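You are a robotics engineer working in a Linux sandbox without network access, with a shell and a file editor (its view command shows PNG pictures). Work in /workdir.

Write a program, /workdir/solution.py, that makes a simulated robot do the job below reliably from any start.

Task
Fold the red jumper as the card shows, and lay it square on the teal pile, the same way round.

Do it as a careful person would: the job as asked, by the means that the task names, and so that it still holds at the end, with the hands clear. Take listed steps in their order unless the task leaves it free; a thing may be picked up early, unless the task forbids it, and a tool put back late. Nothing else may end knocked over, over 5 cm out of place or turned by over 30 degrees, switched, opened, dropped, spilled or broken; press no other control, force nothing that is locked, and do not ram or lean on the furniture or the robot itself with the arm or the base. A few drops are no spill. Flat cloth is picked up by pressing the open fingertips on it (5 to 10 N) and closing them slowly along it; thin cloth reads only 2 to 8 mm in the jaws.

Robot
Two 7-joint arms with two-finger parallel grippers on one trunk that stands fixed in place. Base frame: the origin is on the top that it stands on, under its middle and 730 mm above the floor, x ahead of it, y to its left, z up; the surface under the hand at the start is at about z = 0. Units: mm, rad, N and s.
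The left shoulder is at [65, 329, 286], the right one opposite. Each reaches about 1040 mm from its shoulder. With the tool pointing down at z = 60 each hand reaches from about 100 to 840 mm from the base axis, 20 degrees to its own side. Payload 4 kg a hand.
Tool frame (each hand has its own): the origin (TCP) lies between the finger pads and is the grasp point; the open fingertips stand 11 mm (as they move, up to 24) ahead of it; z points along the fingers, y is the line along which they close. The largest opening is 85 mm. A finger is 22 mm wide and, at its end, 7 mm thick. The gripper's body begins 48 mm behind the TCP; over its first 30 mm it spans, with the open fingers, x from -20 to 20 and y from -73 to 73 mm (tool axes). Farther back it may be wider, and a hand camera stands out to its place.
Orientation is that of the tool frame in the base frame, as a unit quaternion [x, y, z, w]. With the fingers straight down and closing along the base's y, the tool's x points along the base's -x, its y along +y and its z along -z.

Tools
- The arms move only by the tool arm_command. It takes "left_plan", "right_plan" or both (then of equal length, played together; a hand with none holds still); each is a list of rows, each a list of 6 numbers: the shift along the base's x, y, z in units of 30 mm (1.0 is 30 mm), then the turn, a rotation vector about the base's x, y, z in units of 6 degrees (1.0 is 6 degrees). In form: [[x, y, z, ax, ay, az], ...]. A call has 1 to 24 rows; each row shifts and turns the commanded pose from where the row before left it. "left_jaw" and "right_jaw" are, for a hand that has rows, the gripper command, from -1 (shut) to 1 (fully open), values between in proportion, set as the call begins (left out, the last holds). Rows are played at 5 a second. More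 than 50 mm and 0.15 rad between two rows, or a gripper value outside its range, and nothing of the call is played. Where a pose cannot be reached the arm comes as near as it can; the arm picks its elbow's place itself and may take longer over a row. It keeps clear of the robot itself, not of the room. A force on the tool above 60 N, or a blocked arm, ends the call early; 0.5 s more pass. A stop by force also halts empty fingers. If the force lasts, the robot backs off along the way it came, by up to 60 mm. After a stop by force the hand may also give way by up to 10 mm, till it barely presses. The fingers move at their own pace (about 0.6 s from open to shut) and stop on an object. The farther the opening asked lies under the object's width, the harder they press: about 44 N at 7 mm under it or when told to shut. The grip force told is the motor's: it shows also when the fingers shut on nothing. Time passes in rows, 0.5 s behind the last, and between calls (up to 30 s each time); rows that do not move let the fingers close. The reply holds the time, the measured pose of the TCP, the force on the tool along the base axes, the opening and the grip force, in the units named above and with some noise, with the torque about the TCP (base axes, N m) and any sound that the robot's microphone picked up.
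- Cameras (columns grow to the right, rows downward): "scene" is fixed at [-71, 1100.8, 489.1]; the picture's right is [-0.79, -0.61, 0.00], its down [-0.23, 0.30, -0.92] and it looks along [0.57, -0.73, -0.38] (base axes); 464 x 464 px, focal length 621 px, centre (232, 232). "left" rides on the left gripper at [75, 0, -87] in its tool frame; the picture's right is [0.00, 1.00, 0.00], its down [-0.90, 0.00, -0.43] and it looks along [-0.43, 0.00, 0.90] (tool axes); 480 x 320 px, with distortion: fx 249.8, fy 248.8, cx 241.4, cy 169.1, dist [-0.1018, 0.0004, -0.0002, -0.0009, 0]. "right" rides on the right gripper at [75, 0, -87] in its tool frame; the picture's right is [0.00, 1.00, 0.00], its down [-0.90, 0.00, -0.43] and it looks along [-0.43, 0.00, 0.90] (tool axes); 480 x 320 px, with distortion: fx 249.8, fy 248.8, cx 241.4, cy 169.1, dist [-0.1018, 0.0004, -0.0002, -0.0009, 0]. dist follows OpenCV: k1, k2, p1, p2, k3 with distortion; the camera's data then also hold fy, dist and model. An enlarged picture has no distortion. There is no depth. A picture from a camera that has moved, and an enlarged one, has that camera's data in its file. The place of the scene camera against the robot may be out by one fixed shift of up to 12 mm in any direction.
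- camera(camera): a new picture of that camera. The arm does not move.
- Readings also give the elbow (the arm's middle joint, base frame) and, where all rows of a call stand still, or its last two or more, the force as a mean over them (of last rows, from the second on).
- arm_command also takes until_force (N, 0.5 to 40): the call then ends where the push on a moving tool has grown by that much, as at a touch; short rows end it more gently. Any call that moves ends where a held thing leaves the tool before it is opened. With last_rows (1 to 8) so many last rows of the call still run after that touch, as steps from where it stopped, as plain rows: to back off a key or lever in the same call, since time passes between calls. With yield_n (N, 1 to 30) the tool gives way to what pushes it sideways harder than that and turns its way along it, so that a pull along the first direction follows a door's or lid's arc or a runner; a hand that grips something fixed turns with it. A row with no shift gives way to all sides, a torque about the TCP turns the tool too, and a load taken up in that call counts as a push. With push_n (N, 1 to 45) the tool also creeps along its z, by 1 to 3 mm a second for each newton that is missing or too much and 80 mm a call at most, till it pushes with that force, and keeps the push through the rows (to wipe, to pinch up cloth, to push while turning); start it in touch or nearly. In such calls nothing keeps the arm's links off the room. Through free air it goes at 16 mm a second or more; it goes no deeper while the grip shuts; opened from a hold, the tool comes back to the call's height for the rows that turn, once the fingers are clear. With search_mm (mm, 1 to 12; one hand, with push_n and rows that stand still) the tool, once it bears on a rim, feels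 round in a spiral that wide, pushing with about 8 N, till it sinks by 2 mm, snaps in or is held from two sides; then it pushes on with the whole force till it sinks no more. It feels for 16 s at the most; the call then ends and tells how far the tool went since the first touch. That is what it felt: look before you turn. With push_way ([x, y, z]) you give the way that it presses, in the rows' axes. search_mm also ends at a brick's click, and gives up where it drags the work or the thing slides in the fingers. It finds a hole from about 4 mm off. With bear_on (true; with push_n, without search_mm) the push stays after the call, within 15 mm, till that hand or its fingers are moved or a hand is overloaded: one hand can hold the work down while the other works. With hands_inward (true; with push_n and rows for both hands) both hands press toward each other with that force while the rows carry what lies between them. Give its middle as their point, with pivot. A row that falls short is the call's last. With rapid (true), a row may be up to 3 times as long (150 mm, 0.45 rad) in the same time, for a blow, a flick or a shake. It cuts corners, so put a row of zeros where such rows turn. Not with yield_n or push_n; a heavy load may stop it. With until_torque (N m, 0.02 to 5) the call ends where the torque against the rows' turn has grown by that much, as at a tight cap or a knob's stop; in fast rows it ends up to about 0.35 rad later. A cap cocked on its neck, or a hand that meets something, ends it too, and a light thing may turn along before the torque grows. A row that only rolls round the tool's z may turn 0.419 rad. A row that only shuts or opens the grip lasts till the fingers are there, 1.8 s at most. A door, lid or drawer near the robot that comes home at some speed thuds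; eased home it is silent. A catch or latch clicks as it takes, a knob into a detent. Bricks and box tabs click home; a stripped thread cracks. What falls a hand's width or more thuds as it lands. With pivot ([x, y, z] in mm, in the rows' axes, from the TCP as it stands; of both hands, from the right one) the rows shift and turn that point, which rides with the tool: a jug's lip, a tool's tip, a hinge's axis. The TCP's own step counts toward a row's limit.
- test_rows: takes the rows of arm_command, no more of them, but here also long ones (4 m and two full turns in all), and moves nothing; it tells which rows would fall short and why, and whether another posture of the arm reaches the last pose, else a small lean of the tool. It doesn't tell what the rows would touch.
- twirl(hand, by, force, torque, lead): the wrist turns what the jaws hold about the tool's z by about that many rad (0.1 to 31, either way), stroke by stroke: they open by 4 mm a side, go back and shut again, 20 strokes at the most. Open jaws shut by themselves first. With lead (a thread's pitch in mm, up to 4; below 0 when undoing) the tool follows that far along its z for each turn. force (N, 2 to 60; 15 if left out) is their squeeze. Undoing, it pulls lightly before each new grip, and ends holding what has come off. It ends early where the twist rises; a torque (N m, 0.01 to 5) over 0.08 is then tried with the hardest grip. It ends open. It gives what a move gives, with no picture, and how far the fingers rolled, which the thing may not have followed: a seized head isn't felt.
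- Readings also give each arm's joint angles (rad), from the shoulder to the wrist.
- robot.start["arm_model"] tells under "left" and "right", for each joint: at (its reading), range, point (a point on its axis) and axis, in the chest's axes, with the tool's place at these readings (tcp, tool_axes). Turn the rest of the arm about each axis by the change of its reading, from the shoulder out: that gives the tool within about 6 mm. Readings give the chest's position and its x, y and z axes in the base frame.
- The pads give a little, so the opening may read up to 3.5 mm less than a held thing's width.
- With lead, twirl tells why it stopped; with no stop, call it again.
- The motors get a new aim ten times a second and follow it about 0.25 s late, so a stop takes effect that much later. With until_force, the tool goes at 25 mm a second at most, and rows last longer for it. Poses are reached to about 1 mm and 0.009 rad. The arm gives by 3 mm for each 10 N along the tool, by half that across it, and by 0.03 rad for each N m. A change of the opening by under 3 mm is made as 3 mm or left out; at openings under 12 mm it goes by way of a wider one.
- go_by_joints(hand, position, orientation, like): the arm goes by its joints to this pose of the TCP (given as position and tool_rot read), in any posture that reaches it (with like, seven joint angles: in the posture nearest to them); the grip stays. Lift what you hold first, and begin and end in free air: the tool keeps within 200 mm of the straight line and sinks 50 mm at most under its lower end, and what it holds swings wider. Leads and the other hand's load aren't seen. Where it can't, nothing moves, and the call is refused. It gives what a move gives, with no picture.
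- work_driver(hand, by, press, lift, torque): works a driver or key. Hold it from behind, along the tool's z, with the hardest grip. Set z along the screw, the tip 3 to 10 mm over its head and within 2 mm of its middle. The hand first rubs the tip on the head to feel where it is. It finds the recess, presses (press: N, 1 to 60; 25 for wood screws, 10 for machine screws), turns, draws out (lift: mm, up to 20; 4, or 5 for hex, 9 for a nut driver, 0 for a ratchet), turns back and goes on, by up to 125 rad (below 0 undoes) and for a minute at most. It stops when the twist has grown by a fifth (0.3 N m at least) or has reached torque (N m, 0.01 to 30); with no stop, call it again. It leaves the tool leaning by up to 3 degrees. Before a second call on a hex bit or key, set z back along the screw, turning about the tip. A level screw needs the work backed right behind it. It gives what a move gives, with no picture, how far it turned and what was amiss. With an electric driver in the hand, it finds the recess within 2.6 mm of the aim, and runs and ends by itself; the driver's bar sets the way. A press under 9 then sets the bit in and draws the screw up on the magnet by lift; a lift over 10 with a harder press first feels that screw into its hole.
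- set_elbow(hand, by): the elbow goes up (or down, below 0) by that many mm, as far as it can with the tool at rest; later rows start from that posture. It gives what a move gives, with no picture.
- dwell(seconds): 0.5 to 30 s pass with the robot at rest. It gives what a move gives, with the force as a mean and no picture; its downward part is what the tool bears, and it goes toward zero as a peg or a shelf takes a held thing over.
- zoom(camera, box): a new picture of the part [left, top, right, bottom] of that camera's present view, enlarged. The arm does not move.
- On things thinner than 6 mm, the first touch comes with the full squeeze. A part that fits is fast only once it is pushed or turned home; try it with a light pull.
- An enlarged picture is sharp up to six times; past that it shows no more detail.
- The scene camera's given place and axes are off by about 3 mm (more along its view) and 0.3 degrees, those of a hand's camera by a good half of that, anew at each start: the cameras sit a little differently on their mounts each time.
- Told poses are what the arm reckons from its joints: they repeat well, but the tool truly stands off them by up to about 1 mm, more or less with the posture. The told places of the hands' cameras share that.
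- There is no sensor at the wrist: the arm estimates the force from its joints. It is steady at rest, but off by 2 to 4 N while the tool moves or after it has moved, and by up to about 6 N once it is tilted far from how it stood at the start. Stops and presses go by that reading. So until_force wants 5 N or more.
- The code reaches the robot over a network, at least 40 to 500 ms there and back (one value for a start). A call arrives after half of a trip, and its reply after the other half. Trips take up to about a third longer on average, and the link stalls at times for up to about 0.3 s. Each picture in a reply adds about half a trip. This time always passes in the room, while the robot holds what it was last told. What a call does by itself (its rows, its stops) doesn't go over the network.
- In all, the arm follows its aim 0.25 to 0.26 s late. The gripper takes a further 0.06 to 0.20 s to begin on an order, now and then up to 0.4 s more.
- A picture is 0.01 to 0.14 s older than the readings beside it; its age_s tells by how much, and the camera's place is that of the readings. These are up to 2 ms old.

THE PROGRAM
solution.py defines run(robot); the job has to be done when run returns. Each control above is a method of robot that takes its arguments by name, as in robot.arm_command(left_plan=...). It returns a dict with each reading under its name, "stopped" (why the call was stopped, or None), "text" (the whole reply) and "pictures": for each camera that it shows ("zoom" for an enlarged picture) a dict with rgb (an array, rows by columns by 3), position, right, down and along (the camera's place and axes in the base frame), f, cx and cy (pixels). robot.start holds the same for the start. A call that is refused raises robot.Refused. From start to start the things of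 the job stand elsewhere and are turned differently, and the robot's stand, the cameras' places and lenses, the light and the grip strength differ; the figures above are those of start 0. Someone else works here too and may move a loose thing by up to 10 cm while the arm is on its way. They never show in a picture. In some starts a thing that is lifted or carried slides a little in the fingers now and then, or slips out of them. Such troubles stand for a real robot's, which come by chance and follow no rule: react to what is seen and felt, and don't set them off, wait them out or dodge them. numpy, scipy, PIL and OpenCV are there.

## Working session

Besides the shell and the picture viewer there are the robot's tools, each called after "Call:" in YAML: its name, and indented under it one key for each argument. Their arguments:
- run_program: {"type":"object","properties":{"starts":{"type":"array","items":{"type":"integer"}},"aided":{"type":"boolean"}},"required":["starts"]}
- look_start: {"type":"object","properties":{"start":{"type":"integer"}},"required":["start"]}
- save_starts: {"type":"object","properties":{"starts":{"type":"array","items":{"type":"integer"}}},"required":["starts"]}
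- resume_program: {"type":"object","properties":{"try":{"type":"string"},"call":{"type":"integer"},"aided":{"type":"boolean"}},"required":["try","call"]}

Start 0 reads:
time_s: 0.0
left_position: [343.0, 305.9, 365.2]
left_tool_rot: [0.0, 1.0, 0.0, 0.0]
left_wrist_force: [0.0, 0.0, 0.0]
left_ft_torque: [0.0, 0.0, 0.0]
left_width: 85.2
left_grasp_force: 0.1
left_joint angles: [1.84, -0.534, 1.093, 1.761, 0.471, 1.639, 2.365]
left_elbow: [123.9, 530.0, 651.0]
right_position: [374.1, -40.0, 304.0]
right_tool_rot: [0.0, 1.0, 0.0, 0.0]
right_wrist_force: [0.0, 0.0, 0.0]
right_ft_torque: [0.0, 0.0, 0.0]
right_width: 85.2
right_grasp_force: 0.0
right_joint angles: [0.656, 0.3, -0.117, 1.513, 0.035, 1.332, 2.365]
right_elbow: [160.9, -258.8, 688.0]
chest position: [-0.1, 0.1, 285.7]
chest axes: [[1.0, 0.0004, 0.0], [-0.0004, 1.0, 0.0], [0.0, 0.0, 1.0]]
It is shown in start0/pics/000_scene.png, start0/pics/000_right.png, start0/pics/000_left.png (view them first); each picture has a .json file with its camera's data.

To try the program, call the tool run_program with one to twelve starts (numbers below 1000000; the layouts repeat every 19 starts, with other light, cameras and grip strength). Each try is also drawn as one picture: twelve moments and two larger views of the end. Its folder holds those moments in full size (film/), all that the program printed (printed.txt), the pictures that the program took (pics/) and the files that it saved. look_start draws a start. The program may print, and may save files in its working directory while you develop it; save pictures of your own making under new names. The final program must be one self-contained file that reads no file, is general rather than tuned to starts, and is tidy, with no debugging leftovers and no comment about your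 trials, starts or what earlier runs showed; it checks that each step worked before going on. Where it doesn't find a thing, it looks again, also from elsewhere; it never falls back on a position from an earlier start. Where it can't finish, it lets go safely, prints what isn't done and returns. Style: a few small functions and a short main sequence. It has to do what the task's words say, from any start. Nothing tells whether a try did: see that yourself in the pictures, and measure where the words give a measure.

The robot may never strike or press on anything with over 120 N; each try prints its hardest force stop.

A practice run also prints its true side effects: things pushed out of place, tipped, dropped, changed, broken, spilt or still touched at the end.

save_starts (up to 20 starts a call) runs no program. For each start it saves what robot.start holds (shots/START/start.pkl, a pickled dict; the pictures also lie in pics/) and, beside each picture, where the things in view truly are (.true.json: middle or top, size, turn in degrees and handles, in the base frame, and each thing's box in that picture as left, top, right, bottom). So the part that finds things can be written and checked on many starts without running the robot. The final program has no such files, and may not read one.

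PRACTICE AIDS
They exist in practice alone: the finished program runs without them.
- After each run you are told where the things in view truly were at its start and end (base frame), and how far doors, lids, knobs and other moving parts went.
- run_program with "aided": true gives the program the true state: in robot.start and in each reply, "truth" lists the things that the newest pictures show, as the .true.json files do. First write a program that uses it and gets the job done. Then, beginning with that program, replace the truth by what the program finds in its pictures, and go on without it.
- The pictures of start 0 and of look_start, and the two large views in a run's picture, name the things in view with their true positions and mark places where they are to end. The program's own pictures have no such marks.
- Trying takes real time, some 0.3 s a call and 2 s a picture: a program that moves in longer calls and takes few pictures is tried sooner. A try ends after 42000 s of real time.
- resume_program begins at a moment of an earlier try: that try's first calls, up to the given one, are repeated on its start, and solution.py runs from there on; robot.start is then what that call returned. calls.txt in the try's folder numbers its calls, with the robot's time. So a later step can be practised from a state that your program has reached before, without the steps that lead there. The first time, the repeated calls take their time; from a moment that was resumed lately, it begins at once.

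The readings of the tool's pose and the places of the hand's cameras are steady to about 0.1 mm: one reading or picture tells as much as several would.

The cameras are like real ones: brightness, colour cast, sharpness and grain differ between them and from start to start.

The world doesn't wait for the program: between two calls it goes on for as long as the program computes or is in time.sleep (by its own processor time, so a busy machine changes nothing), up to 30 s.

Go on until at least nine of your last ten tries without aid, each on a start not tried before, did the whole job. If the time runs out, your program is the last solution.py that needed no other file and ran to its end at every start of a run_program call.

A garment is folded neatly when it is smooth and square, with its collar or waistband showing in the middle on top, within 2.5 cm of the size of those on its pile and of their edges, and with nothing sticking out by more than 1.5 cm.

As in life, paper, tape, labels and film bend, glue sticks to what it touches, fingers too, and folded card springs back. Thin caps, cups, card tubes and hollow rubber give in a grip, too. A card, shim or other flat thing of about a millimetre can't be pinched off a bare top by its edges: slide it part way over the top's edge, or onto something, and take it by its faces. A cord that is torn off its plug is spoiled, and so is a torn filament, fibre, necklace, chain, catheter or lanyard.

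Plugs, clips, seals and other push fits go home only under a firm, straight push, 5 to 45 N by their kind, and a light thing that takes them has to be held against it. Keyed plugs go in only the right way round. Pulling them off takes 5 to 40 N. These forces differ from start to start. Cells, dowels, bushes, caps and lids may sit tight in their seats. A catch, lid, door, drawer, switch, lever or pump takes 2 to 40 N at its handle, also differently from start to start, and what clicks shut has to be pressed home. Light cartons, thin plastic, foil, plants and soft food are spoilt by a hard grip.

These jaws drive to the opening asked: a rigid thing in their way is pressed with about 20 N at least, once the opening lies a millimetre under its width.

```bash
cd /workdir; ls -laR . | head -50; cat start0/pics/*.json; nproc; free -g; python3 -V; pip list 2>/dev/null | head -50
```

```text
.:
total 16
drwxr-xr-x  4 agent agent 4096 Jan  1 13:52 .
drwxr-xr-x 22 root  root  4096 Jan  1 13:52 ..
drwxr-xr-x  2 agent agent 4096 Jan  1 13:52 pics
drwxr-xr-x  3 agent agent 4096 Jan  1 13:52 start0

./pics:
total 8
drwxr-xr-x 2 agent agent 4096 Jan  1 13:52 .
drwxr-xr-x 4 agent agent 4096 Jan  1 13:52 ..

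./start0:
total 12
drwxr-xr-x 3 agent agent 4096 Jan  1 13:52 .
drwxr-xr-x 4 agent agent 4096 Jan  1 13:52 ..
drwxr-xr-x 2 agent agent 4096 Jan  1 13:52 pics

./start0/pics:
total 712
drwxr-xr-x 2 agent agent   4096 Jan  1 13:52 .
drwxr-xr-x 3 agent agent   4096 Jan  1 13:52 ..
-rw-r--r-- 1 agent agent    271 Jan  1  1970 000_left.json
-rw-r--r-- 1 agent agent 226731 Jan  1  1970 000_left.png
-rw-r--r-- 1 agent agent    271 Jan  1  1970 000_right.json
-rw-r--r-- 1 agent agent 176529 Jan  1  1970 000_right.png
-rw-r--r-- 1 agent agent    197 Jan  1  1970 000_scene.json
-rw-r--r-- 1 agent agent 295783 Jan  1  1970 000_scene.png
{"position": [267.3, 305.8, 452.3], "right": [-0.0012, 1.0, 0.0018], "down": [0.9028, 0.0002, 0.4302], "along": [0.4302, 0.0022, -0.9028], "f": 249.8, "cx": 241.4, "cy": 169.1, "fy": 248.8, "dist": [-0.1018, 0.0004, -0.0002, -0.0009, 0], "model": "radial", "age_s": 0.03}{"position": [298.9, -40.1, 392.8], "right": [-0.0016, 1.0, 0.0011], "down": [0.9026, 0.001, 0.4303], "along": [0.4303, 0.0016, -0.9026], "f": 249.8, "cx": 241.4, "cy": 169.1, "fy": 248.8, "dist": [-0.1018, 0.0004, -0.0002, -0.0009, 0], "model": "radial", "age_s": 0.038}{"position": [-71.0, 1100.8, 489.1], "right": [-0.7895, -0.6138, 0.0], "down": [-0.2343, 0.3013, -0.9243], "along": [0.5674, -0.7297, -0.3816], "f": 621.1, "cx": 232.0, "cy": 232.0, "age_s": 0.078}2
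               total        used        free      shared  buff/cache   available
Mem:               3           0           3           0           0           3
Swap:              0           0           0
Python 3.13.15
```

View /workdir/start0/pics/000_scene.png

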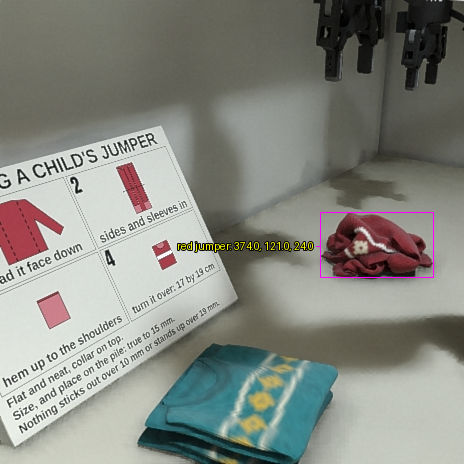

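View /workdir/start0/pics/000_right.png

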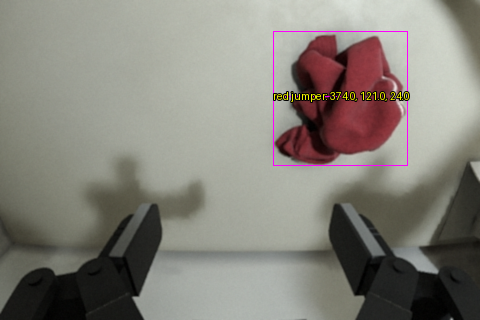

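View /workdir/start0/pics/000_left.png

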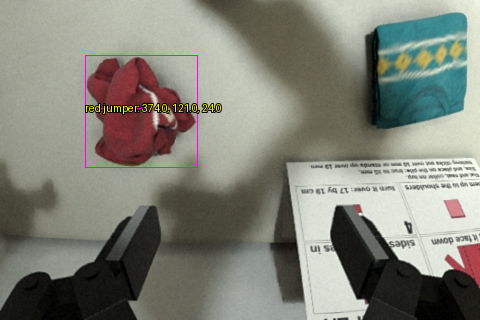

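Call:
save_starts:
  starts: [0,1,2,3,4,5,6,7,8,9,10,11,12,13,14,15,16,17,18]

```text
shots/0: start.pkl, pics/000_scene.true.json, pics/000_right.true.json, pics/000_left.true.json
shots/1: start.pkl, pics/000_scene.true.json, pics/000_right.true.json, pics/000_left.true.json
shots/2: start.pkl, pics/000_scene.true.json, pics/000_right.true.json, pics/000_left.true.json
shots/3: start.pkl, pics/000_scene.true.json, pics/000_right.true.json, pics/000_left.true.json
shots/4: start.pkl, pics/000_scene.true.json, pics/000_right.true.json, pics/000_left.true.json
shots/5: start.pkl, pics/000_scene.true.json, pics/000_right.true.json, pics/000_left.true.json
shots/6: start.pkl, pics/000_scene.true.json, pics/000_right.true.json, pics/000_left.true.json
shots/7: start.pkl, pics/000_scene.true.json, pics/000_right.true.json, pics/000_left.true.json
shots/8: start.pkl, pics/000_scene.true.json, pics/000_right.true.json, pics/000_left.true.json
shots/9: start.pkl, pics/000_scene.true.json, pics/000_right.true.json, pics/000_left.true.json
shots/10: start.pkl, pics/000_scene.true.json, pics/000_right.true.json, pics/000_left.true.json
shots/11: start.pkl, pics/000_scene.true.json, pics/000_right.true.json, pics/000_left.true.json
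shots/12: start.pkl, pics/000_scene.true.json, pics/000_right.true.json, pics/000_left.true.json
shots/13: start.pkl, pics/000_scene.true.json, pics/000_right.true.json, pics/000_left.true.json
shots/14: start.pkl, pics/000_scene.true.json, pics/000_right.true.json, pics/000_left.true.json
shots/15: start.pkl, pics/000_scene.true.json, pics/000_right.true.json, pics/000_left.true.json
shots/16: start.pkl, pics/000_scene.true.json, pics/000_right.true.json, pics/000_left.true.json
shots/17: start.pkl, pics/000_scene.true.json, pics/000_right.true.json, pics/000_left.true.json
shots/18: start.pkl, pics/000_scene.true.json, pics/000_right.true.json, pics/000_left.true.json
```

Call:
look_start:
  start: 1

```text
time_s: 0.0
left_position: [432.4, 643.4, 255.6]
left_tool_rot: [-0.001, 1.0, 0.0, 0.0]
left_wrist_force: [0.0, 0.0, 0.0]
left_ft_torque: [0.0, 0.0, 0.0]
left_width: 85.3
left_grasp_force: 0.0
left_joint angles: [-0.599, 0.461, 0.161, 1.428, -0.075, 1.258, -2.377]
left_elbow: [212.0, 441.0, 662.1]
right_position: [375.1, 37.0, 291.8]
right_tool_rot: [0.001, 1.0, 0.0, 0.001]
right_wrist_force: [0.0, 0.0, 0.0]
right_ft_torque: [0.0, 0.0, 0.0]
right_width: 85.3
right_grasp_force: 0.0
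right_joint angles: [0.908, 0.431, 0.075, 1.354, -0.031, 1.356, 2.309]
right_elbow: [173.0, -195.0, 668.2]
chest position: [0.0, 0.1, 285.9]
chest axes: [[1.0, 0.0, 0.0], [0.0, 1.0, 0.0], [0.0, 0.0, 1.0]]
pictures: runs/002_start1/pics/000_scene.png, runs/002_start1/pics/000_right.png, runs/002_start1/pics/000_left.png
```

```bash
cd /workdir; mkdir -p my; python3 -c "
import pickle,numpy as np,cv2
ims=[]
for i in range(19):
    d=pickle.load(open(f'shots/{i}/start.pkl','rb'))
    im=d['pictures']['scene']['rgb'].copy()
    cv2.putText(im,str(i),(5,30),0,1,(255,255,0),2)
    ims.append(im)
    print(i,d['pictures']['scene']['position'],d['pictures']['scene']['along'],d['pictures']['scene']['f'],im.shape,d['left_position'],d['right_position'])
ims.append(ims[0]*0)
for k in range(2):
    s=ims[k*12:k*12+12]
    m=np.vstack([np.hstack(s[j*4:j*4+4]) for j in range(len(s)//4)])
    cv2.imwrite(f'my/scenes{k}.png',m[...,::-1])
"
```

```text
0 [ -71.  1100.8  489.1] [ 0.5674 -0.7297 -0.3816] 621.1 (464, 464, 3) [343.0, 305.9, 365.2] [374.1, -40.0, 304.0]
1 [-253.3 1470.1  447.1] [ 0.5572 -0.8002 -0.2216] 637.4 (464, 464, 3) [432.4, 643.4, 255.6] [375.1, 37.0, 291.8]
2 [ 49.9 840.2 544. ] [ 0.4619 -0.7695 -0.4411] 615.8 (464, 464, 3) [356.0, 122.1, 362.5] [395.8, -233.7, 365.6]
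3 [-31.2 907.  447.2] [ 0.5977 -0.7335 -0.3236] 637.4 (464, 464, 3) [425.6, 174.3, 353.0] [429.2, -165.5, 339.2]
4 [-257.9 1171.   476.3] [ 0.5811 -0.7247 -0.3703] 471.1 (464, 464, 3) [231.3, 296.6, 354.1] [460.0, 6.3, 235.4]
5 [ -44.3 1181.6  609.9] [ 0.4002 -0.8403 -0.3658] 637.4 (464, 464, 3) [361.6, 103.9, 365.4] [393.4, -239.4, 363.8]
6 [190.9 919.5 430.1] [ 0.2843 -0.8971 -0.3382] 621.2 (464, 464, 3) [455.9, 60.1, 365.4] [365.9, -279.6, 337.4]
7 [-311.6 1699.2  702.2] [ 0.3566 -0.8747 -0.3283] 637.4 (464, 464, 3) [325.0, 190.0, 235.3] [368.3, -76.3, 235.1]
8 [ 21.2 947.1 468.8] [ 0.4803 -0.8023 -0.3545] 522.5 (464, 464, 3) [357.9, 116.0, 365.1] [411.4, -205.4, 329.1]
9 [-355.1 1361.   655.8] [ 0.6349 -0.6775 -0.3714] 637.4 (464, 464, 3) [366.0, 508.7, 364.4] [376.3, 7.9, 364.9]
10 [ -86.6 -313.6  443.4] [ 0.5397  0.7873 -0.2982] 637.4 (464, 464, 3) [256.2, 275.5, 335.1] [369.0, 72.7, 235.2]
11 [-192.5 -414.1  526.6] [ 0.7416  0.5469 -0.3886] 637.4 (464, 464, 3) [359.4, 111.6, 365.6] [411.1, -206.3, 277.6]
12 [110.6 923.7 467.4] [ 0.3133 -0.8713 -0.3778] 611.4 (464, 464, 3) [359.7, 110.9, 365.3] [397.7, -232.1, 365.7]
13 [-377.  1403.1  400.6] [ 0.6522 -0.7367 -0.1788] 637.4 (464, 464, 3) [452.9, 512.2, 262.2] [374.3, 33.7, 351.8]
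14 [-142.2 1496.8  602. ] [ 0.4221 -0.8329 -0.3578] 637.4 (464, 464, 3) [382.8, 496.3, 365.5] [376.2, 10.0, 311.9]
15 [185.5 997.4 551.4] [ 0.2771 -0.8206 -0.4998] 601.1 (464, 464, 3) [428.9, 167.2, 335.3] [419.7, -188.3, 332.0]
16 [-219.  -417.3  338.7] [ 0.7812  0.604  -0.1578] 637.4 (464, 464, 3) [425.7, 173.1, 319.5] [431.8, -159.0, 358.3]
17 [-197.1 1029.2  423.3] [ 0.7107 -0.6494 -0.2705] 482.1 (464, 464, 3) [420.5, 464.7, 318.0] [374.6, -31.3, 314.0]
18 [  30.2 1036.6  366.7] [ 0.4195 -0.8724 -0.2509] 560.0 (464, 464, 3) [388.4, 246.1, 341.2] [349.5, -138.4, 351.6]
```

View /workdir/my/scenes0.png

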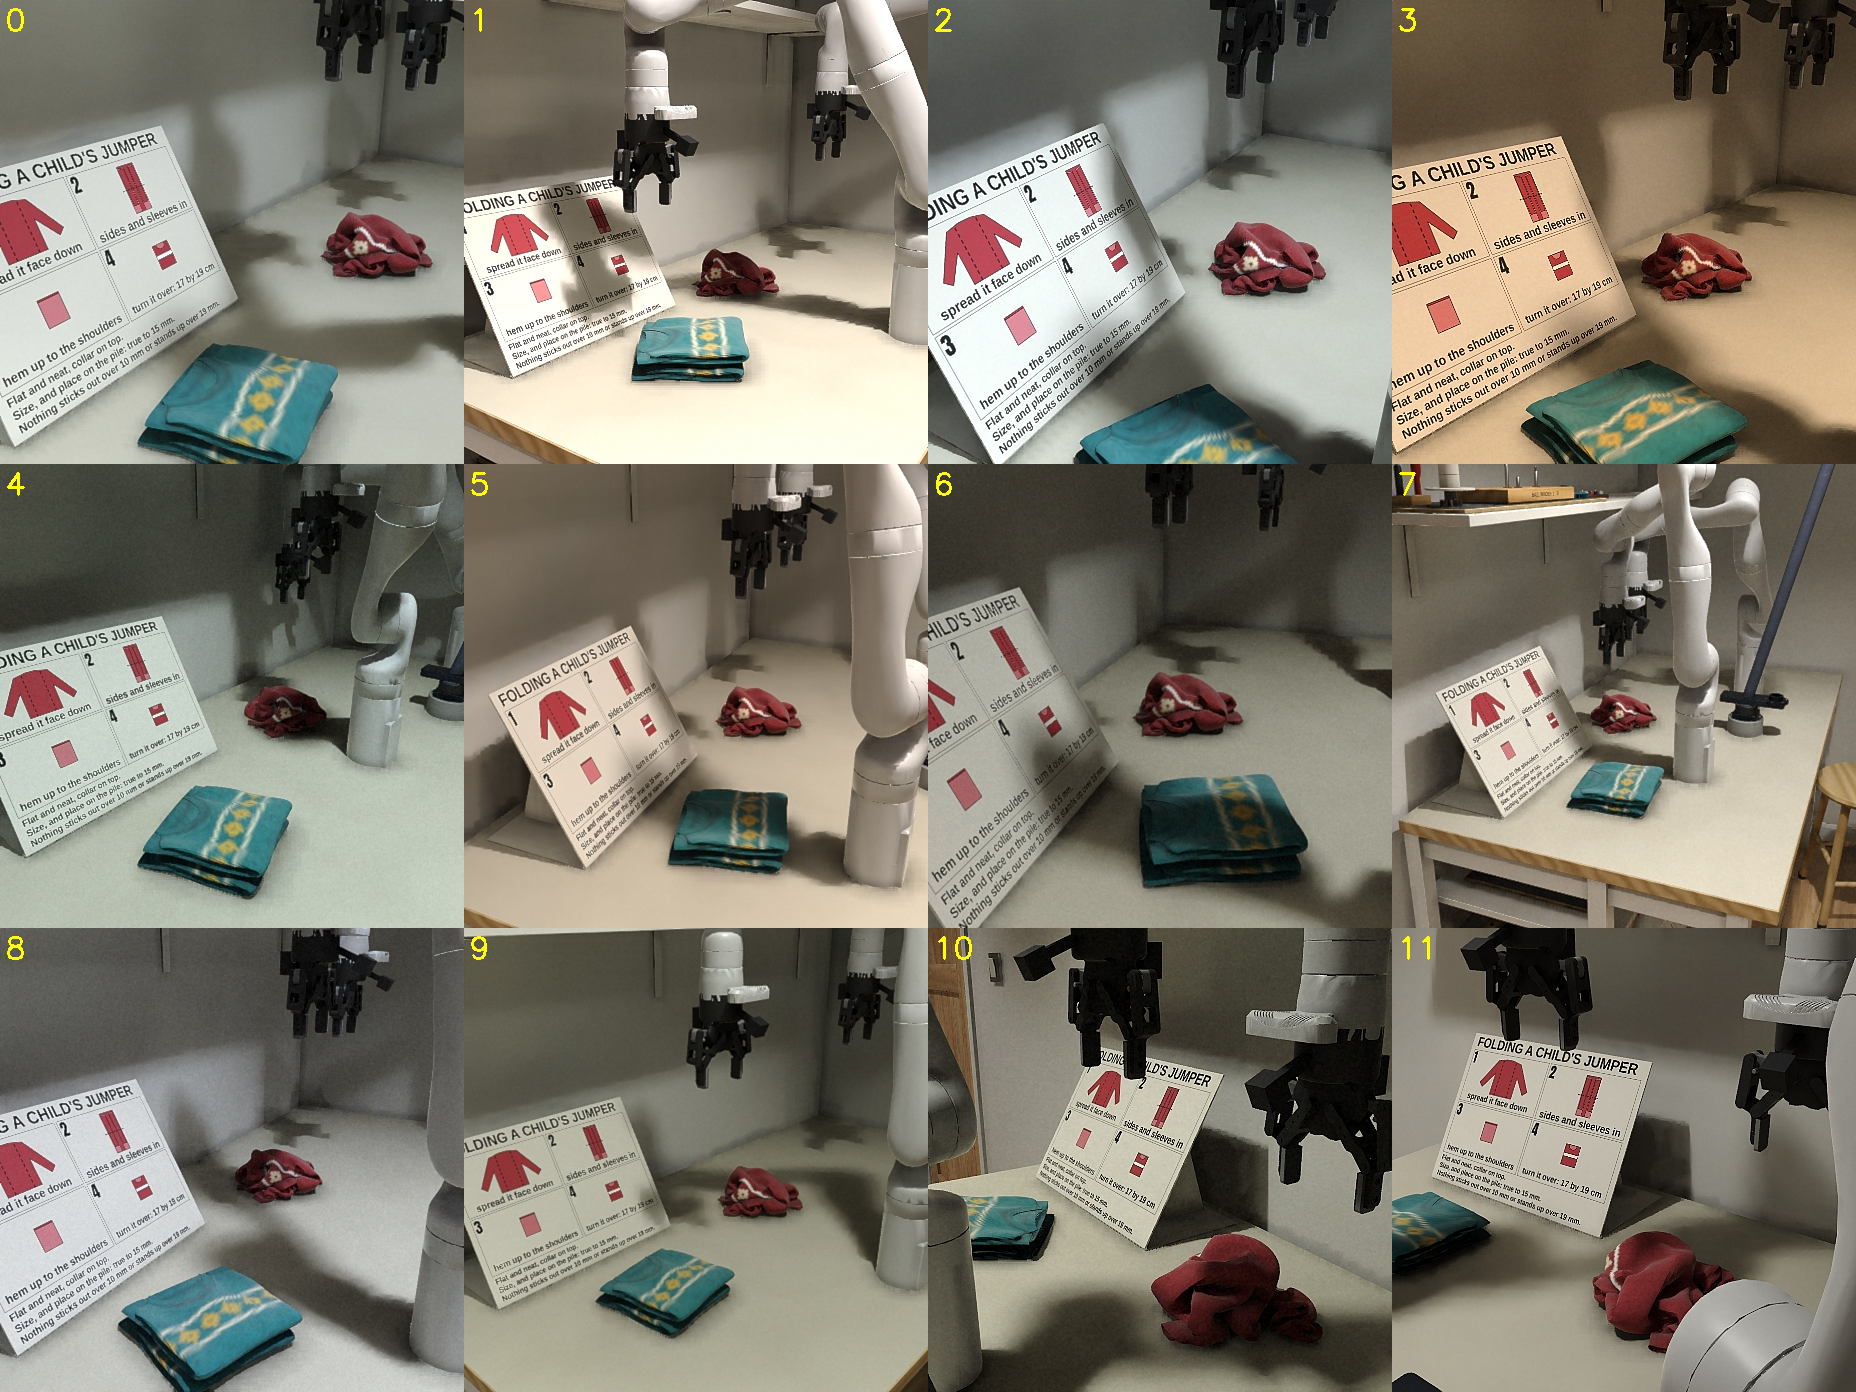

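View /workdir/my/scenes1.png

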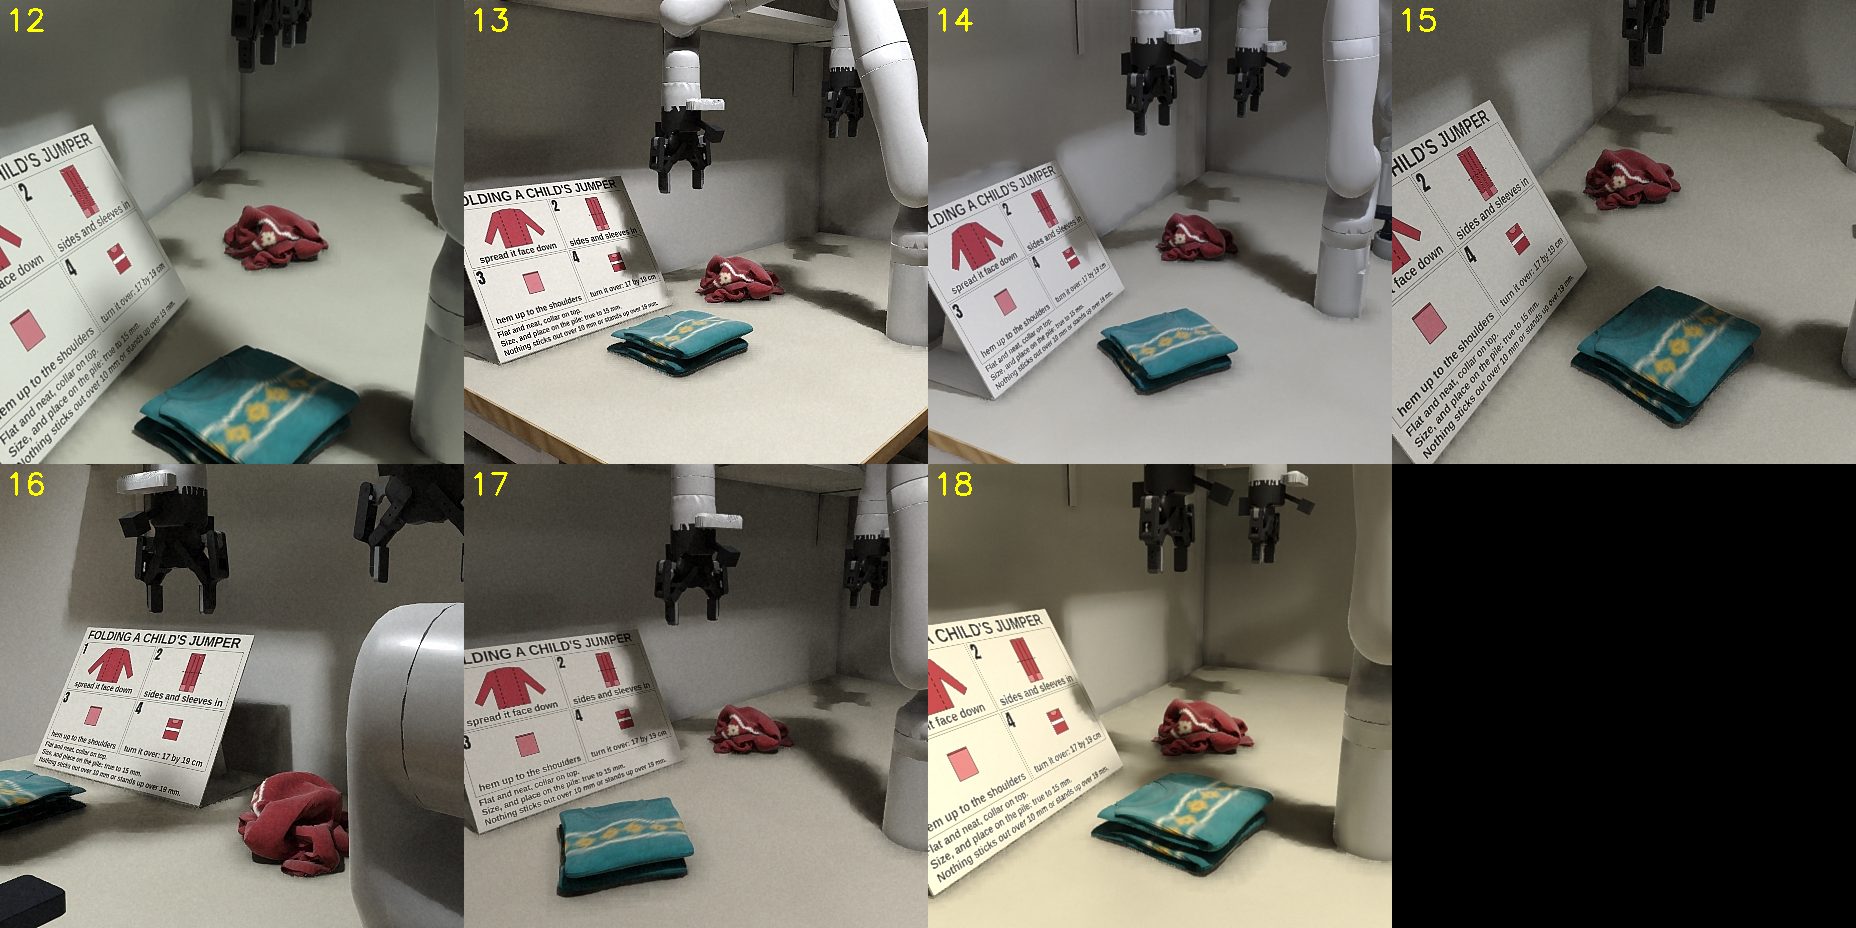

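```bash
cd /workdir; python3 -c "
import json,glob,numpy as np
for i in range(19):
    T={}
    for f in glob.glob(f'shots/{i}/pics/*.true.json'):
        for t in json.load(open(f))['things']:
            T[(t['name'],t['centre'][2]>30)]=t
    r=T[('red jumper',False)]
    oc=np.array(r['own_corners'])
    d=oc[0]-oc[1]
    print(i,r['centre'],'yaw %.0f'%np.degrees(np.arctan2(d[1],d[0])),r['top_z'],r['lies_open'], [ (k[0][:8],t['centre'],t['yaw']) for k,t in sorted(T.items()) if k[0]!='red jumper'])
"; python3 -c "
import mujoco; print(mujoco.__version__)"
```

```text
0 [374.0, 121.0, 24.0] yaw 111 88.0 0.2 []
1 [493.0, 283.0, 24.0] yaw 105 88.0 0.2 [('folded t', [338.0, 664.0, 13.0], -56.0), ('folded t', [336.0, 649.0, 38.0], -54.0), ('folding ', [610.0, 670.0, 133.0], -90.0)]
2 [384.0, -31.0, 24.0] yaw 108 88.0 0.2 [('folded t', [273.0, 418.0, 38.0], -115.0), ('folding ', [554.0, 309.0, 133.0], -90.0)]
3 [531.0, 22.0, 24.0] yaw 130 88.0 0.2 [('folded t', [333.0, 440.0, 13.0], -105.0), ('folded t', [326.0, 434.0, 38.0], -102.0), ('folding ', [605.0, 410.0, 133.0], -89.0)]
4 [293.0, 299.0, 24.0] yaw 137 88.0 0.2 []
5 [423.0, -104.0, 24.0] yaw 101 88.0 0.2 [('folded t', [289.0, 363.0, 13.0], -74.0), ('folded t', [288.0, 343.0, 38.0], -71.0), ('folding ', [557.0, 318.0, 133.0], -89.0)]
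6 [479.0, -91.0, 24.0] yaw 96 88.0 0.2 [('folded t', [331.0, 287.0, 13.0], -69.0), ('folded t', [331.0, 268.0, 38.0], -66.0), ('folding ', [614.0, 325.0, 133.0], -89.0)]
7 [355.0, 73.0, 24.0] yaw 120 88.0 0.2 [('collar s', [460.0, 62.0, 641.0], -90.0), ('crank wh', [430.0, 235.0, 654.0], -90.0), ('folded t', [189.0, 505.0, 13.0], -85.0), ('folded t', [186.0, 491.0, 38.0], -83.0), ('folding ', [459.0, 474.0, 133.0], -92.0), ('loom pro', [340.0, 255.0, -197.0], -90.0)]
8 [486.0, -28.0, 24.0] yaw 127 88.0 0.2 []
9 [459.0, 272.0, 24.0] yaw 114 88.0 0.2 [('folded t', [333.0, 694.0, 13.0], -84.0), ('folded t', [330.0, 678.0, 38.0], -81.0), ('folding ', [610.0, 702.0, 133.0], -90.0)]
10 [417.0, 257.0, 24.0] yaw 92 88.0 0.2 []
11 [429.0, -15.0, 24.0] yaw 125 88.0 0.2 [('folded t', [336.0, 388.0, 38.0], -93.0), ('folding ', [607.0, 362.0, 133.0], -89.0)]
12 [394.0, -89.0, 24.0] yaw 113 88.0 0.2 [('folded t', [272.0, 388.0, 38.0], -111.0), ('folding ', [555.0, 346.0, 133.0], -90.0)]
13 [481.0, 312.0, 24.0] yaw 122 88.0 0.2 [('folded t', [335.0, 652.0, 13.0], -93.0), ('folded t', [328.0, 644.0, 38.0], -90.0), ('folding ', [606.0, 684.0, 133.0], -88.0)]
14 [441.0, 191.0, 24.0] yaw 101 88.0 0.2 [('folded t', [285.0, 643.0, 13.0], -125.0), ('folded t', [278.0, 641.0, 38.0], -123.0), ('folding ', [561.0, 670.0, 133.0], -88.0)]
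15 [530.0, -53.0, 24.0] yaw 107 88.0 0.2 [('folded t', [324.0, 402.0, 13.0], -112.0), ('folded t', [320.0, 398.0, 38.0], -109.0), ('folding ', [606.0, 446.0, 133.0], -93.0)]
16 [496.0, 22.0, 24.0] yaw 115 88.0 0.2 [('folded t', [329.0, 452.0, 13.0], -92.0), ('folded t', [323.0, 444.0, 38.0], -90.0), ('folding ', [604.0, 428.0, 133.0], -89.0)]
17 [502.0, 233.0, 24.0] yaw 119 88.0 0.2 [('folded t', [333.0, 688.0, 13.0], -118.0), ('folded t', [329.0, 684.0, 38.0], -115.0), ('folding ', [610.0, 620.0, 133.0], -90.0)]
18 [409.0, 68.0, 24.0] yaw 104 88.0 0.2 [('folded t', [292.0, 403.0, 13.0], -100.0), ('folded t', [285.0, 397.0, 38.0], -97.0), ('folding ', [563.0, 459.0, 133.0], -89.0)]
3.10.0
```

```bash
cd /workdir; cat > solution.py <<'EOF'
import time, os, numpy as np, pickle
def run(robot):
    t0=time.time()
    print(os.getcwd(), os.listdir('.'))
    print(robot.start['truth'])
    r=robot.zoom(camera='scene', box=[0,120,250,450]); print(time.time()-t0, r['text'], r['pictures']['zoom']['rgb'].shape)
    r=robot.zoom(camera='scene', box=[310,190,445,300]); print(time.time()-t0, r['time_s'])
    r=robot.zoom(camera='right', box=[250,10,430,180]); print(time.time()-t0, r['time_s'], {k:(v if k!='rgb' else v.shape) for k,v in r['pictures']['zoom'].items()})
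    r=robot.zoom(camera='left', box=[60,30,220,190]); print(time.time()-t0, r['time_s'])
    r=robot.arm_command(left_plan=[[0,1,0,0,0,0]]*8, right_plan=[[0,0.5,0,0,0,0]]*8); print(time.time()-t0, r['text'], list(r.keys()), list(r['pictures']))
    r=robot.zoom(camera='left', box=[140,0,340,200]); print(time.time()-t0, r['time_s'])
    r=robot.zoom(camera='left', box=[0,0,480,320]); print(time.time()-t0, r['time_s'], {k:(v if k!='rgb' else v.shape) for k,v in r['pictures']['zoom'].items()})
    r=robot.dwell(seconds=3); print(time.time()-t0, r['time_s'])
    r=robot.camera(camera='right'); print(time.time()-t0, r['time_s'], r['truth'])
EOF
```

```text
(no output)
```

Call:
run_program:
  starts: [0]
  aided: true

```text
start 0: the program crashed; ended at 1 s after 2 calls; force stops 0; side effects: none; picture: runs/003_start0/film.png
truly, at the start (base frame, mm): red jumper middle [374.0, 121.0, 24.0], its own corners (two of the hem, then the upper outer ends) [[390.0, 217.0, 5.0], [460.0, 32.0, 3.0], [397.0, 78.0, 9.0], [319.0, 117.0, 3.0]], the middle of its top edge [440.0, 143.0, 1.0], 20% lying open
truly, at the end (base frame, mm): red jumper middle [374.0, 121.0, 24.0], its own corners (two of the hem, then the upper outer ends) [[390.0, 217.0, 5.0], [460.0, 32.0, 3.0], [397.0, 78.0, 9.0], [319.0, 117.0, 3.0]], the middle of its top edge [440.0, 143.0, 1.0], 20% lying open
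/workdir/runs/003_start0 ['.link', 'solution.py', 'printed.txt', 'pics']
[{'name': 'red jumper', 'centre': [374.0, 121.0, 24.0], 'corners': [[275.0, 64.0, 2.0], [449.0, 20.0, 2.0], [449.0, 167.0, 2.0], [330.0, 191.0, 13.0]], 'top_z': 88.0, 'own_corners': [[390.0, 217.0, 5.0], [460.0, 32.0, 3.0], [397.0, 78.0, 9.0], [319.0, 117.0, 3.0]], 'lies_open': 0.2, 'neck': [440.0, 143.0, 1.0]}]
0.4013631343841553 1.41 times; it has an f, cx and cy of its own (464, 464, 3)
Traceback (most recent call last):
  File "solution.py", line 7, in run
    r=robot.zoom(camera='scene', box=[310,190,445,300]); print(time.time()-t0, r['time_s'])
                                                                               ~^^^^^^^^^^
KeyError: 'time_s'
```

```bash
cd /workdir; sed -i "s/r\['time_s'\]/r.get('time_s')/g" solution.py
```

```text
(no output)
```

Call:
run_program:
  starts: [0]
  aided: true

```text
start 0: the program ran to its end; ended at 10 s after 9 calls; force stops 0; side effects: none; picture: runs/004_start0/film.png
truly, at the start (base frame, mm): red jumper middle [374.0, 121.0, 24.0], its own corners (two of the hem, then the upper outer ends) [[390.0, 217.0, 5.0], [460.0, 32.0, 3.0], [397.0, 78.0, 9.0], [319.0, 117.0, 3.0]], the middle of its top edge [440.0, 143.0, 1.0], 20% lying open
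truly, at the end (base frame, mm): red jumper middle [374.0, 121.0, 24.0], its own corners (two of the hem, then the upper outer ends) [[390.0, 217.0, 5.0], [460.0, 32.0, 3.0], [397.0, 78.0, 9.0], [319.0, 117.0, 3.0]], the middle of its top edge [440.0, 143.0, 1.0], 20% lying open; folded teal jumper middle [288.0, 612.0, 38.0], turned -74.0 degrees; folding card middle [558.0, 605.0, 133.0], turned -88.0 degrees; folded teal jumper middle [289.0, 633.0, 13.0], turned -77.0 degrees
 55.0, 'cy': 300.6, 'age_s': 0.055, 'rgb': (320, 480, 3)}
2.076064109802246 None
4.286494731903076 time_s: 4.5
left_position: [343.5, 545.2, 365.1]
left_tool_rot: [0.0, 1.0, 0.0, -0.001]
left_wrist_force: [-0.4, -0.4, -0.1]
left_ft_torque: [0.1, -0.03, 0.04]
left_width: 85.2
left_grasp_force: 0.0
left_joint angles: [1.574, -0.874, 1.08, 1.587, 0.808, 1.93, 2.794]
left_elbow: [70.0, 649.1, 560.0]
right_position: [373.9, 79.3, 303.5]
right_tool_rot: [0.0, 1.0, 0.0, 0.0]
right_wrist_force: [1.0, -1.1, -0.1]
right_ft_torque: [0.05, 0.14, 0.14]
right_width: 85.2
right_grasp_force: 0.0
right_joint angles: [0.826, 0.515, -0.157, 1.189, 0.079, 1.443, 2.169]
right_elbow: [204.0, -182.0, 652.9]
left joints allow a turn about the tool's z of: [0.349, -6.283]
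right joints allow a turn about the tool's z of: [5.934, -1.047]
chest position: [-0.1, 0.1, 285.7]
chest axes: [[1.0, 0.0, 0.0], [0.0, 1.0, 0.0], [0.0, 0.0, 1.0]] ['stopped', 'text', 'time_s', 'left_position', 'left_tool_rot', 'left_wrist_force', 'left_ft_torque', 'left_width', 'left_grasp_force', 'left_joint angles', 'left_elbow', 'right_position', 'right_tool_rot', 'right_wrist_force', 'right_ft_torque', 'right_width', 'right_grasp_force', 'right_joint angles', 'right_elbow', "left joints allow a turn about the tool's z of", "right joints allow a turn about the tool's z of", 'chest position', 'chest axes', 'truth', 'pictures'] []
4.736177444458008 None
5.233467102050781 None {'position': array([267.7, 544.8, 452.5]), 'right': array([-0.0013,  1.    ,  0.0022]), 'down': array([9.028e-01, 3.000e-04, 4.300e-01]), 'along': array([ 0.43  ,  0.0025, -0.9028]), 'f': 189.0, 'cx': 239.7, 'cy': 171.6, 'age_s': 0.027, 'rgb': (320, 480, 3)}
7.849418878555298 9.1
8.360137939453125 None [{'name': 'red jumper', 'centre': [374.0, 121.0, 24.0], 'corners': [[275.0, 64.0, 2.0], [449.0, 20.0, 2.0], [449.0, 167.0, 2.0], [330.0, 191.0, 13.0]], 'top_z': 88.0, 'own_corners': [[390.0, 217.0, 5.0], [460.0, 32.0, 3.0], [397.0, 78.0, 9.0], [319.0, 117.0, 3.0]], 'lies_open': 0.2, 'neck': [440.0, 143.0, 1.0]}, {'name': 'folded teal jumper', 'centre': [288.0, 612.0, 38.0], 'size': [184.0, 183.0, 26.0], 'yaw': -74.0, 'tilt': 0, 'foot_top_z': [26.0, 51.0]}, {'name': 'folding card', 'centre': [558.0, 605.0, 133.0], 'size': [420.0, 193.0, 265.0], 'yaw': -88.0, 'tilt': 0, 'foot_top_z': [0.0, 265.0]}, {'name': 'folded teal jumper', 'centre': [289.0, 633.0, 13.0], 'size': [184.0, 183.0, 26.0], 'yaw': -77.0, 'tilt': 0, 'foot_top_z': [-1.0, 27.0]}]
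```

```bash
cd /workdir; ls -R runs/004_start0; cat runs/004_start0/calls.txt; cat runs/004_start0/printed.txt | head -20
```

```text
runs/004_start0:
calls.txt
film
film.png
pics
printed.txt
solution.py

runs/004_start0/film:
00_0s.png
01_0s.png
02_0s.png
03_5s.png
04_5s.png
05_5s.png
06_5s.png
07_5s.png
08_5s.png
09_10s.png
10_10s.png
11_10s.png

runs/004_start0/pics:
000_left.json
000_left.png
000_right.json
000_right.png
000_scene.json
000_scene.png
001_zoom.json
001_zoom.png
002_zoom.json
002_zoom.png
003_zoom.json
003_zoom.png
004_zoom.json
004_zoom.png
006_zoom.json
006_zoom.png
007_zoom.json
007_zoom.png
010_right.json
010_right.png
1 0.1 s zoom
2 0.5 s zoom
3 0.9 s zoom
4 1.3 s zoom
5 4.5 s arm_command
6 4.8 s zoom
7 5.2 s zoom
8 9.1 s dwell
9 9.3 s camera
/workdir/runs/004_start0 ['.link', 'solution.py', 'printed.txt', 'pics']
[{'name': 'red jumper', 'centre': [374.0, 121.0, 24.0], 'corners': [[275.0, 64.0, 2.0], [449.0, 20.0, 2.0], [449.0, 167.0, 2.0], [330.0, 191.0, 13.0]], 'top_z': 88.0, 'own_corners': [[390.0, 217.0, 5.0], [460.0, 32.0, 3.0], [397.0, 78.0, 9.0], [319.0, 117.0, 3.0]], 'lies_open': 0.2, 'neck': [440.0, 143.0, 1.0]}]
0.6276319026947021 1.41 times; it has an f, cx and cy of its own (464, 464, 3)
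1.1233506202697754 None
1.596853256225586 None {'position': array([298.8, -40.3, 392.9]), 'right': array([-0.0012,  1.    ,  0.0011]), 'down': array([9.026e-01, 6.000e-04, 4.303e-01]), 'along': array([ 0.4303,  0.0015, -0.9026]), 'f': 407.6, 'cx': 55.0, 'cy': 300.6, 'age_s': 0.055, 'rgb': (320, 480, 3)}
2.076064109802246 None
4.286494731903076 time_s: 4.5
left_position: [343.5, 545.2, 365.1]
left_tool_rot: [0.0, 1.0, 0.0, -0.001]
left_wrist_force: [-0.4, -0.4, -0.1]
left_ft_torque: [0.1, -0.03, 0.04]
left_width: 85.2
left_grasp_force: 0.0
left_joint angles: [1.574, -0.874, 1.08, 1.587, 0.808, 1.93, 2.794]
left_elbow: [70.0, 649.1, 560.0]
right_position: [373.9, 79.3, 303.5]
right_tool_rot: [0.0, 1.0, 0.0, 0.0]
right_wrist_force: [1.0, -1.1, -0.1]
right_ft_torque: [0.05, 0.14, 0.14]
right_width: 85.2
```

View /workdir/runs/004_start0/film.png

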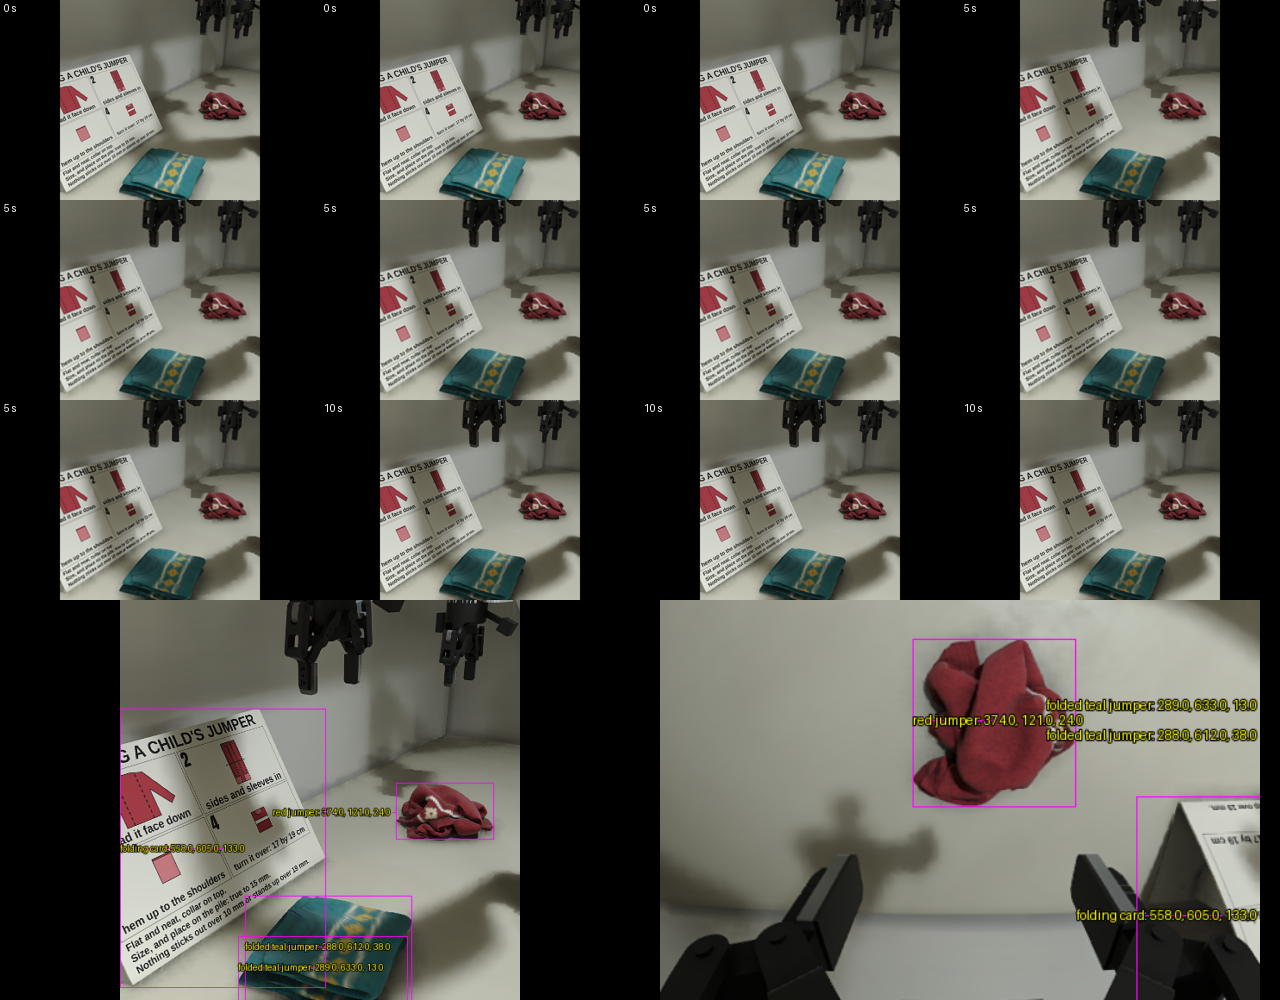

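```bash
cd /workdir; cat > my/mont.py <<'EOF'
import sys, cv2, numpy as np
def mont(files, out, cols=3, scale=1.0, label=True):
    ims=[cv2.imread(f) if isinstance(f,str) else f for f in files]
    ims=[cv2.resize(i,None,fx=scale,fy=scale,interpolation=cv2.INTER_CUBIC if scale>1 else cv2.INTER_AREA) for i in ims]
    h=max(i.shape[0] for i in ims); w=max(i.shape[1] for i in ims)
    rows=(len(ims)+cols-1)//cols
    M=np.zeros((rows*h,cols*w,3),np.uint8)
    for k,i in enumerate(ims):
        r,c=divmod(k,cols)
        M[r*h:r*h+i.shape[0],c*w:c*w+i.shape[1]]=i
        if label and isinstance(files[k],str):
            p=files[k].split('/')
            cv2.putText(M,(p[1]+' ' if len(p)>2 else '')+p[-1][:-4],(c*w+4,r*h+14),0,0.45,(0,255,255),1,cv2.LINE_AA)
    cv2.imwrite(out,M)
if __name__=='__main__':
    mont(sys.argv[4:],sys.argv[1],int(sys.argv[2]),float(sys.argv[3]))
EOF
python3 my/mont.py my/m.png 3 1.3 runs/004_start0/pics/*zoom.png
```

```text
(no output)
```

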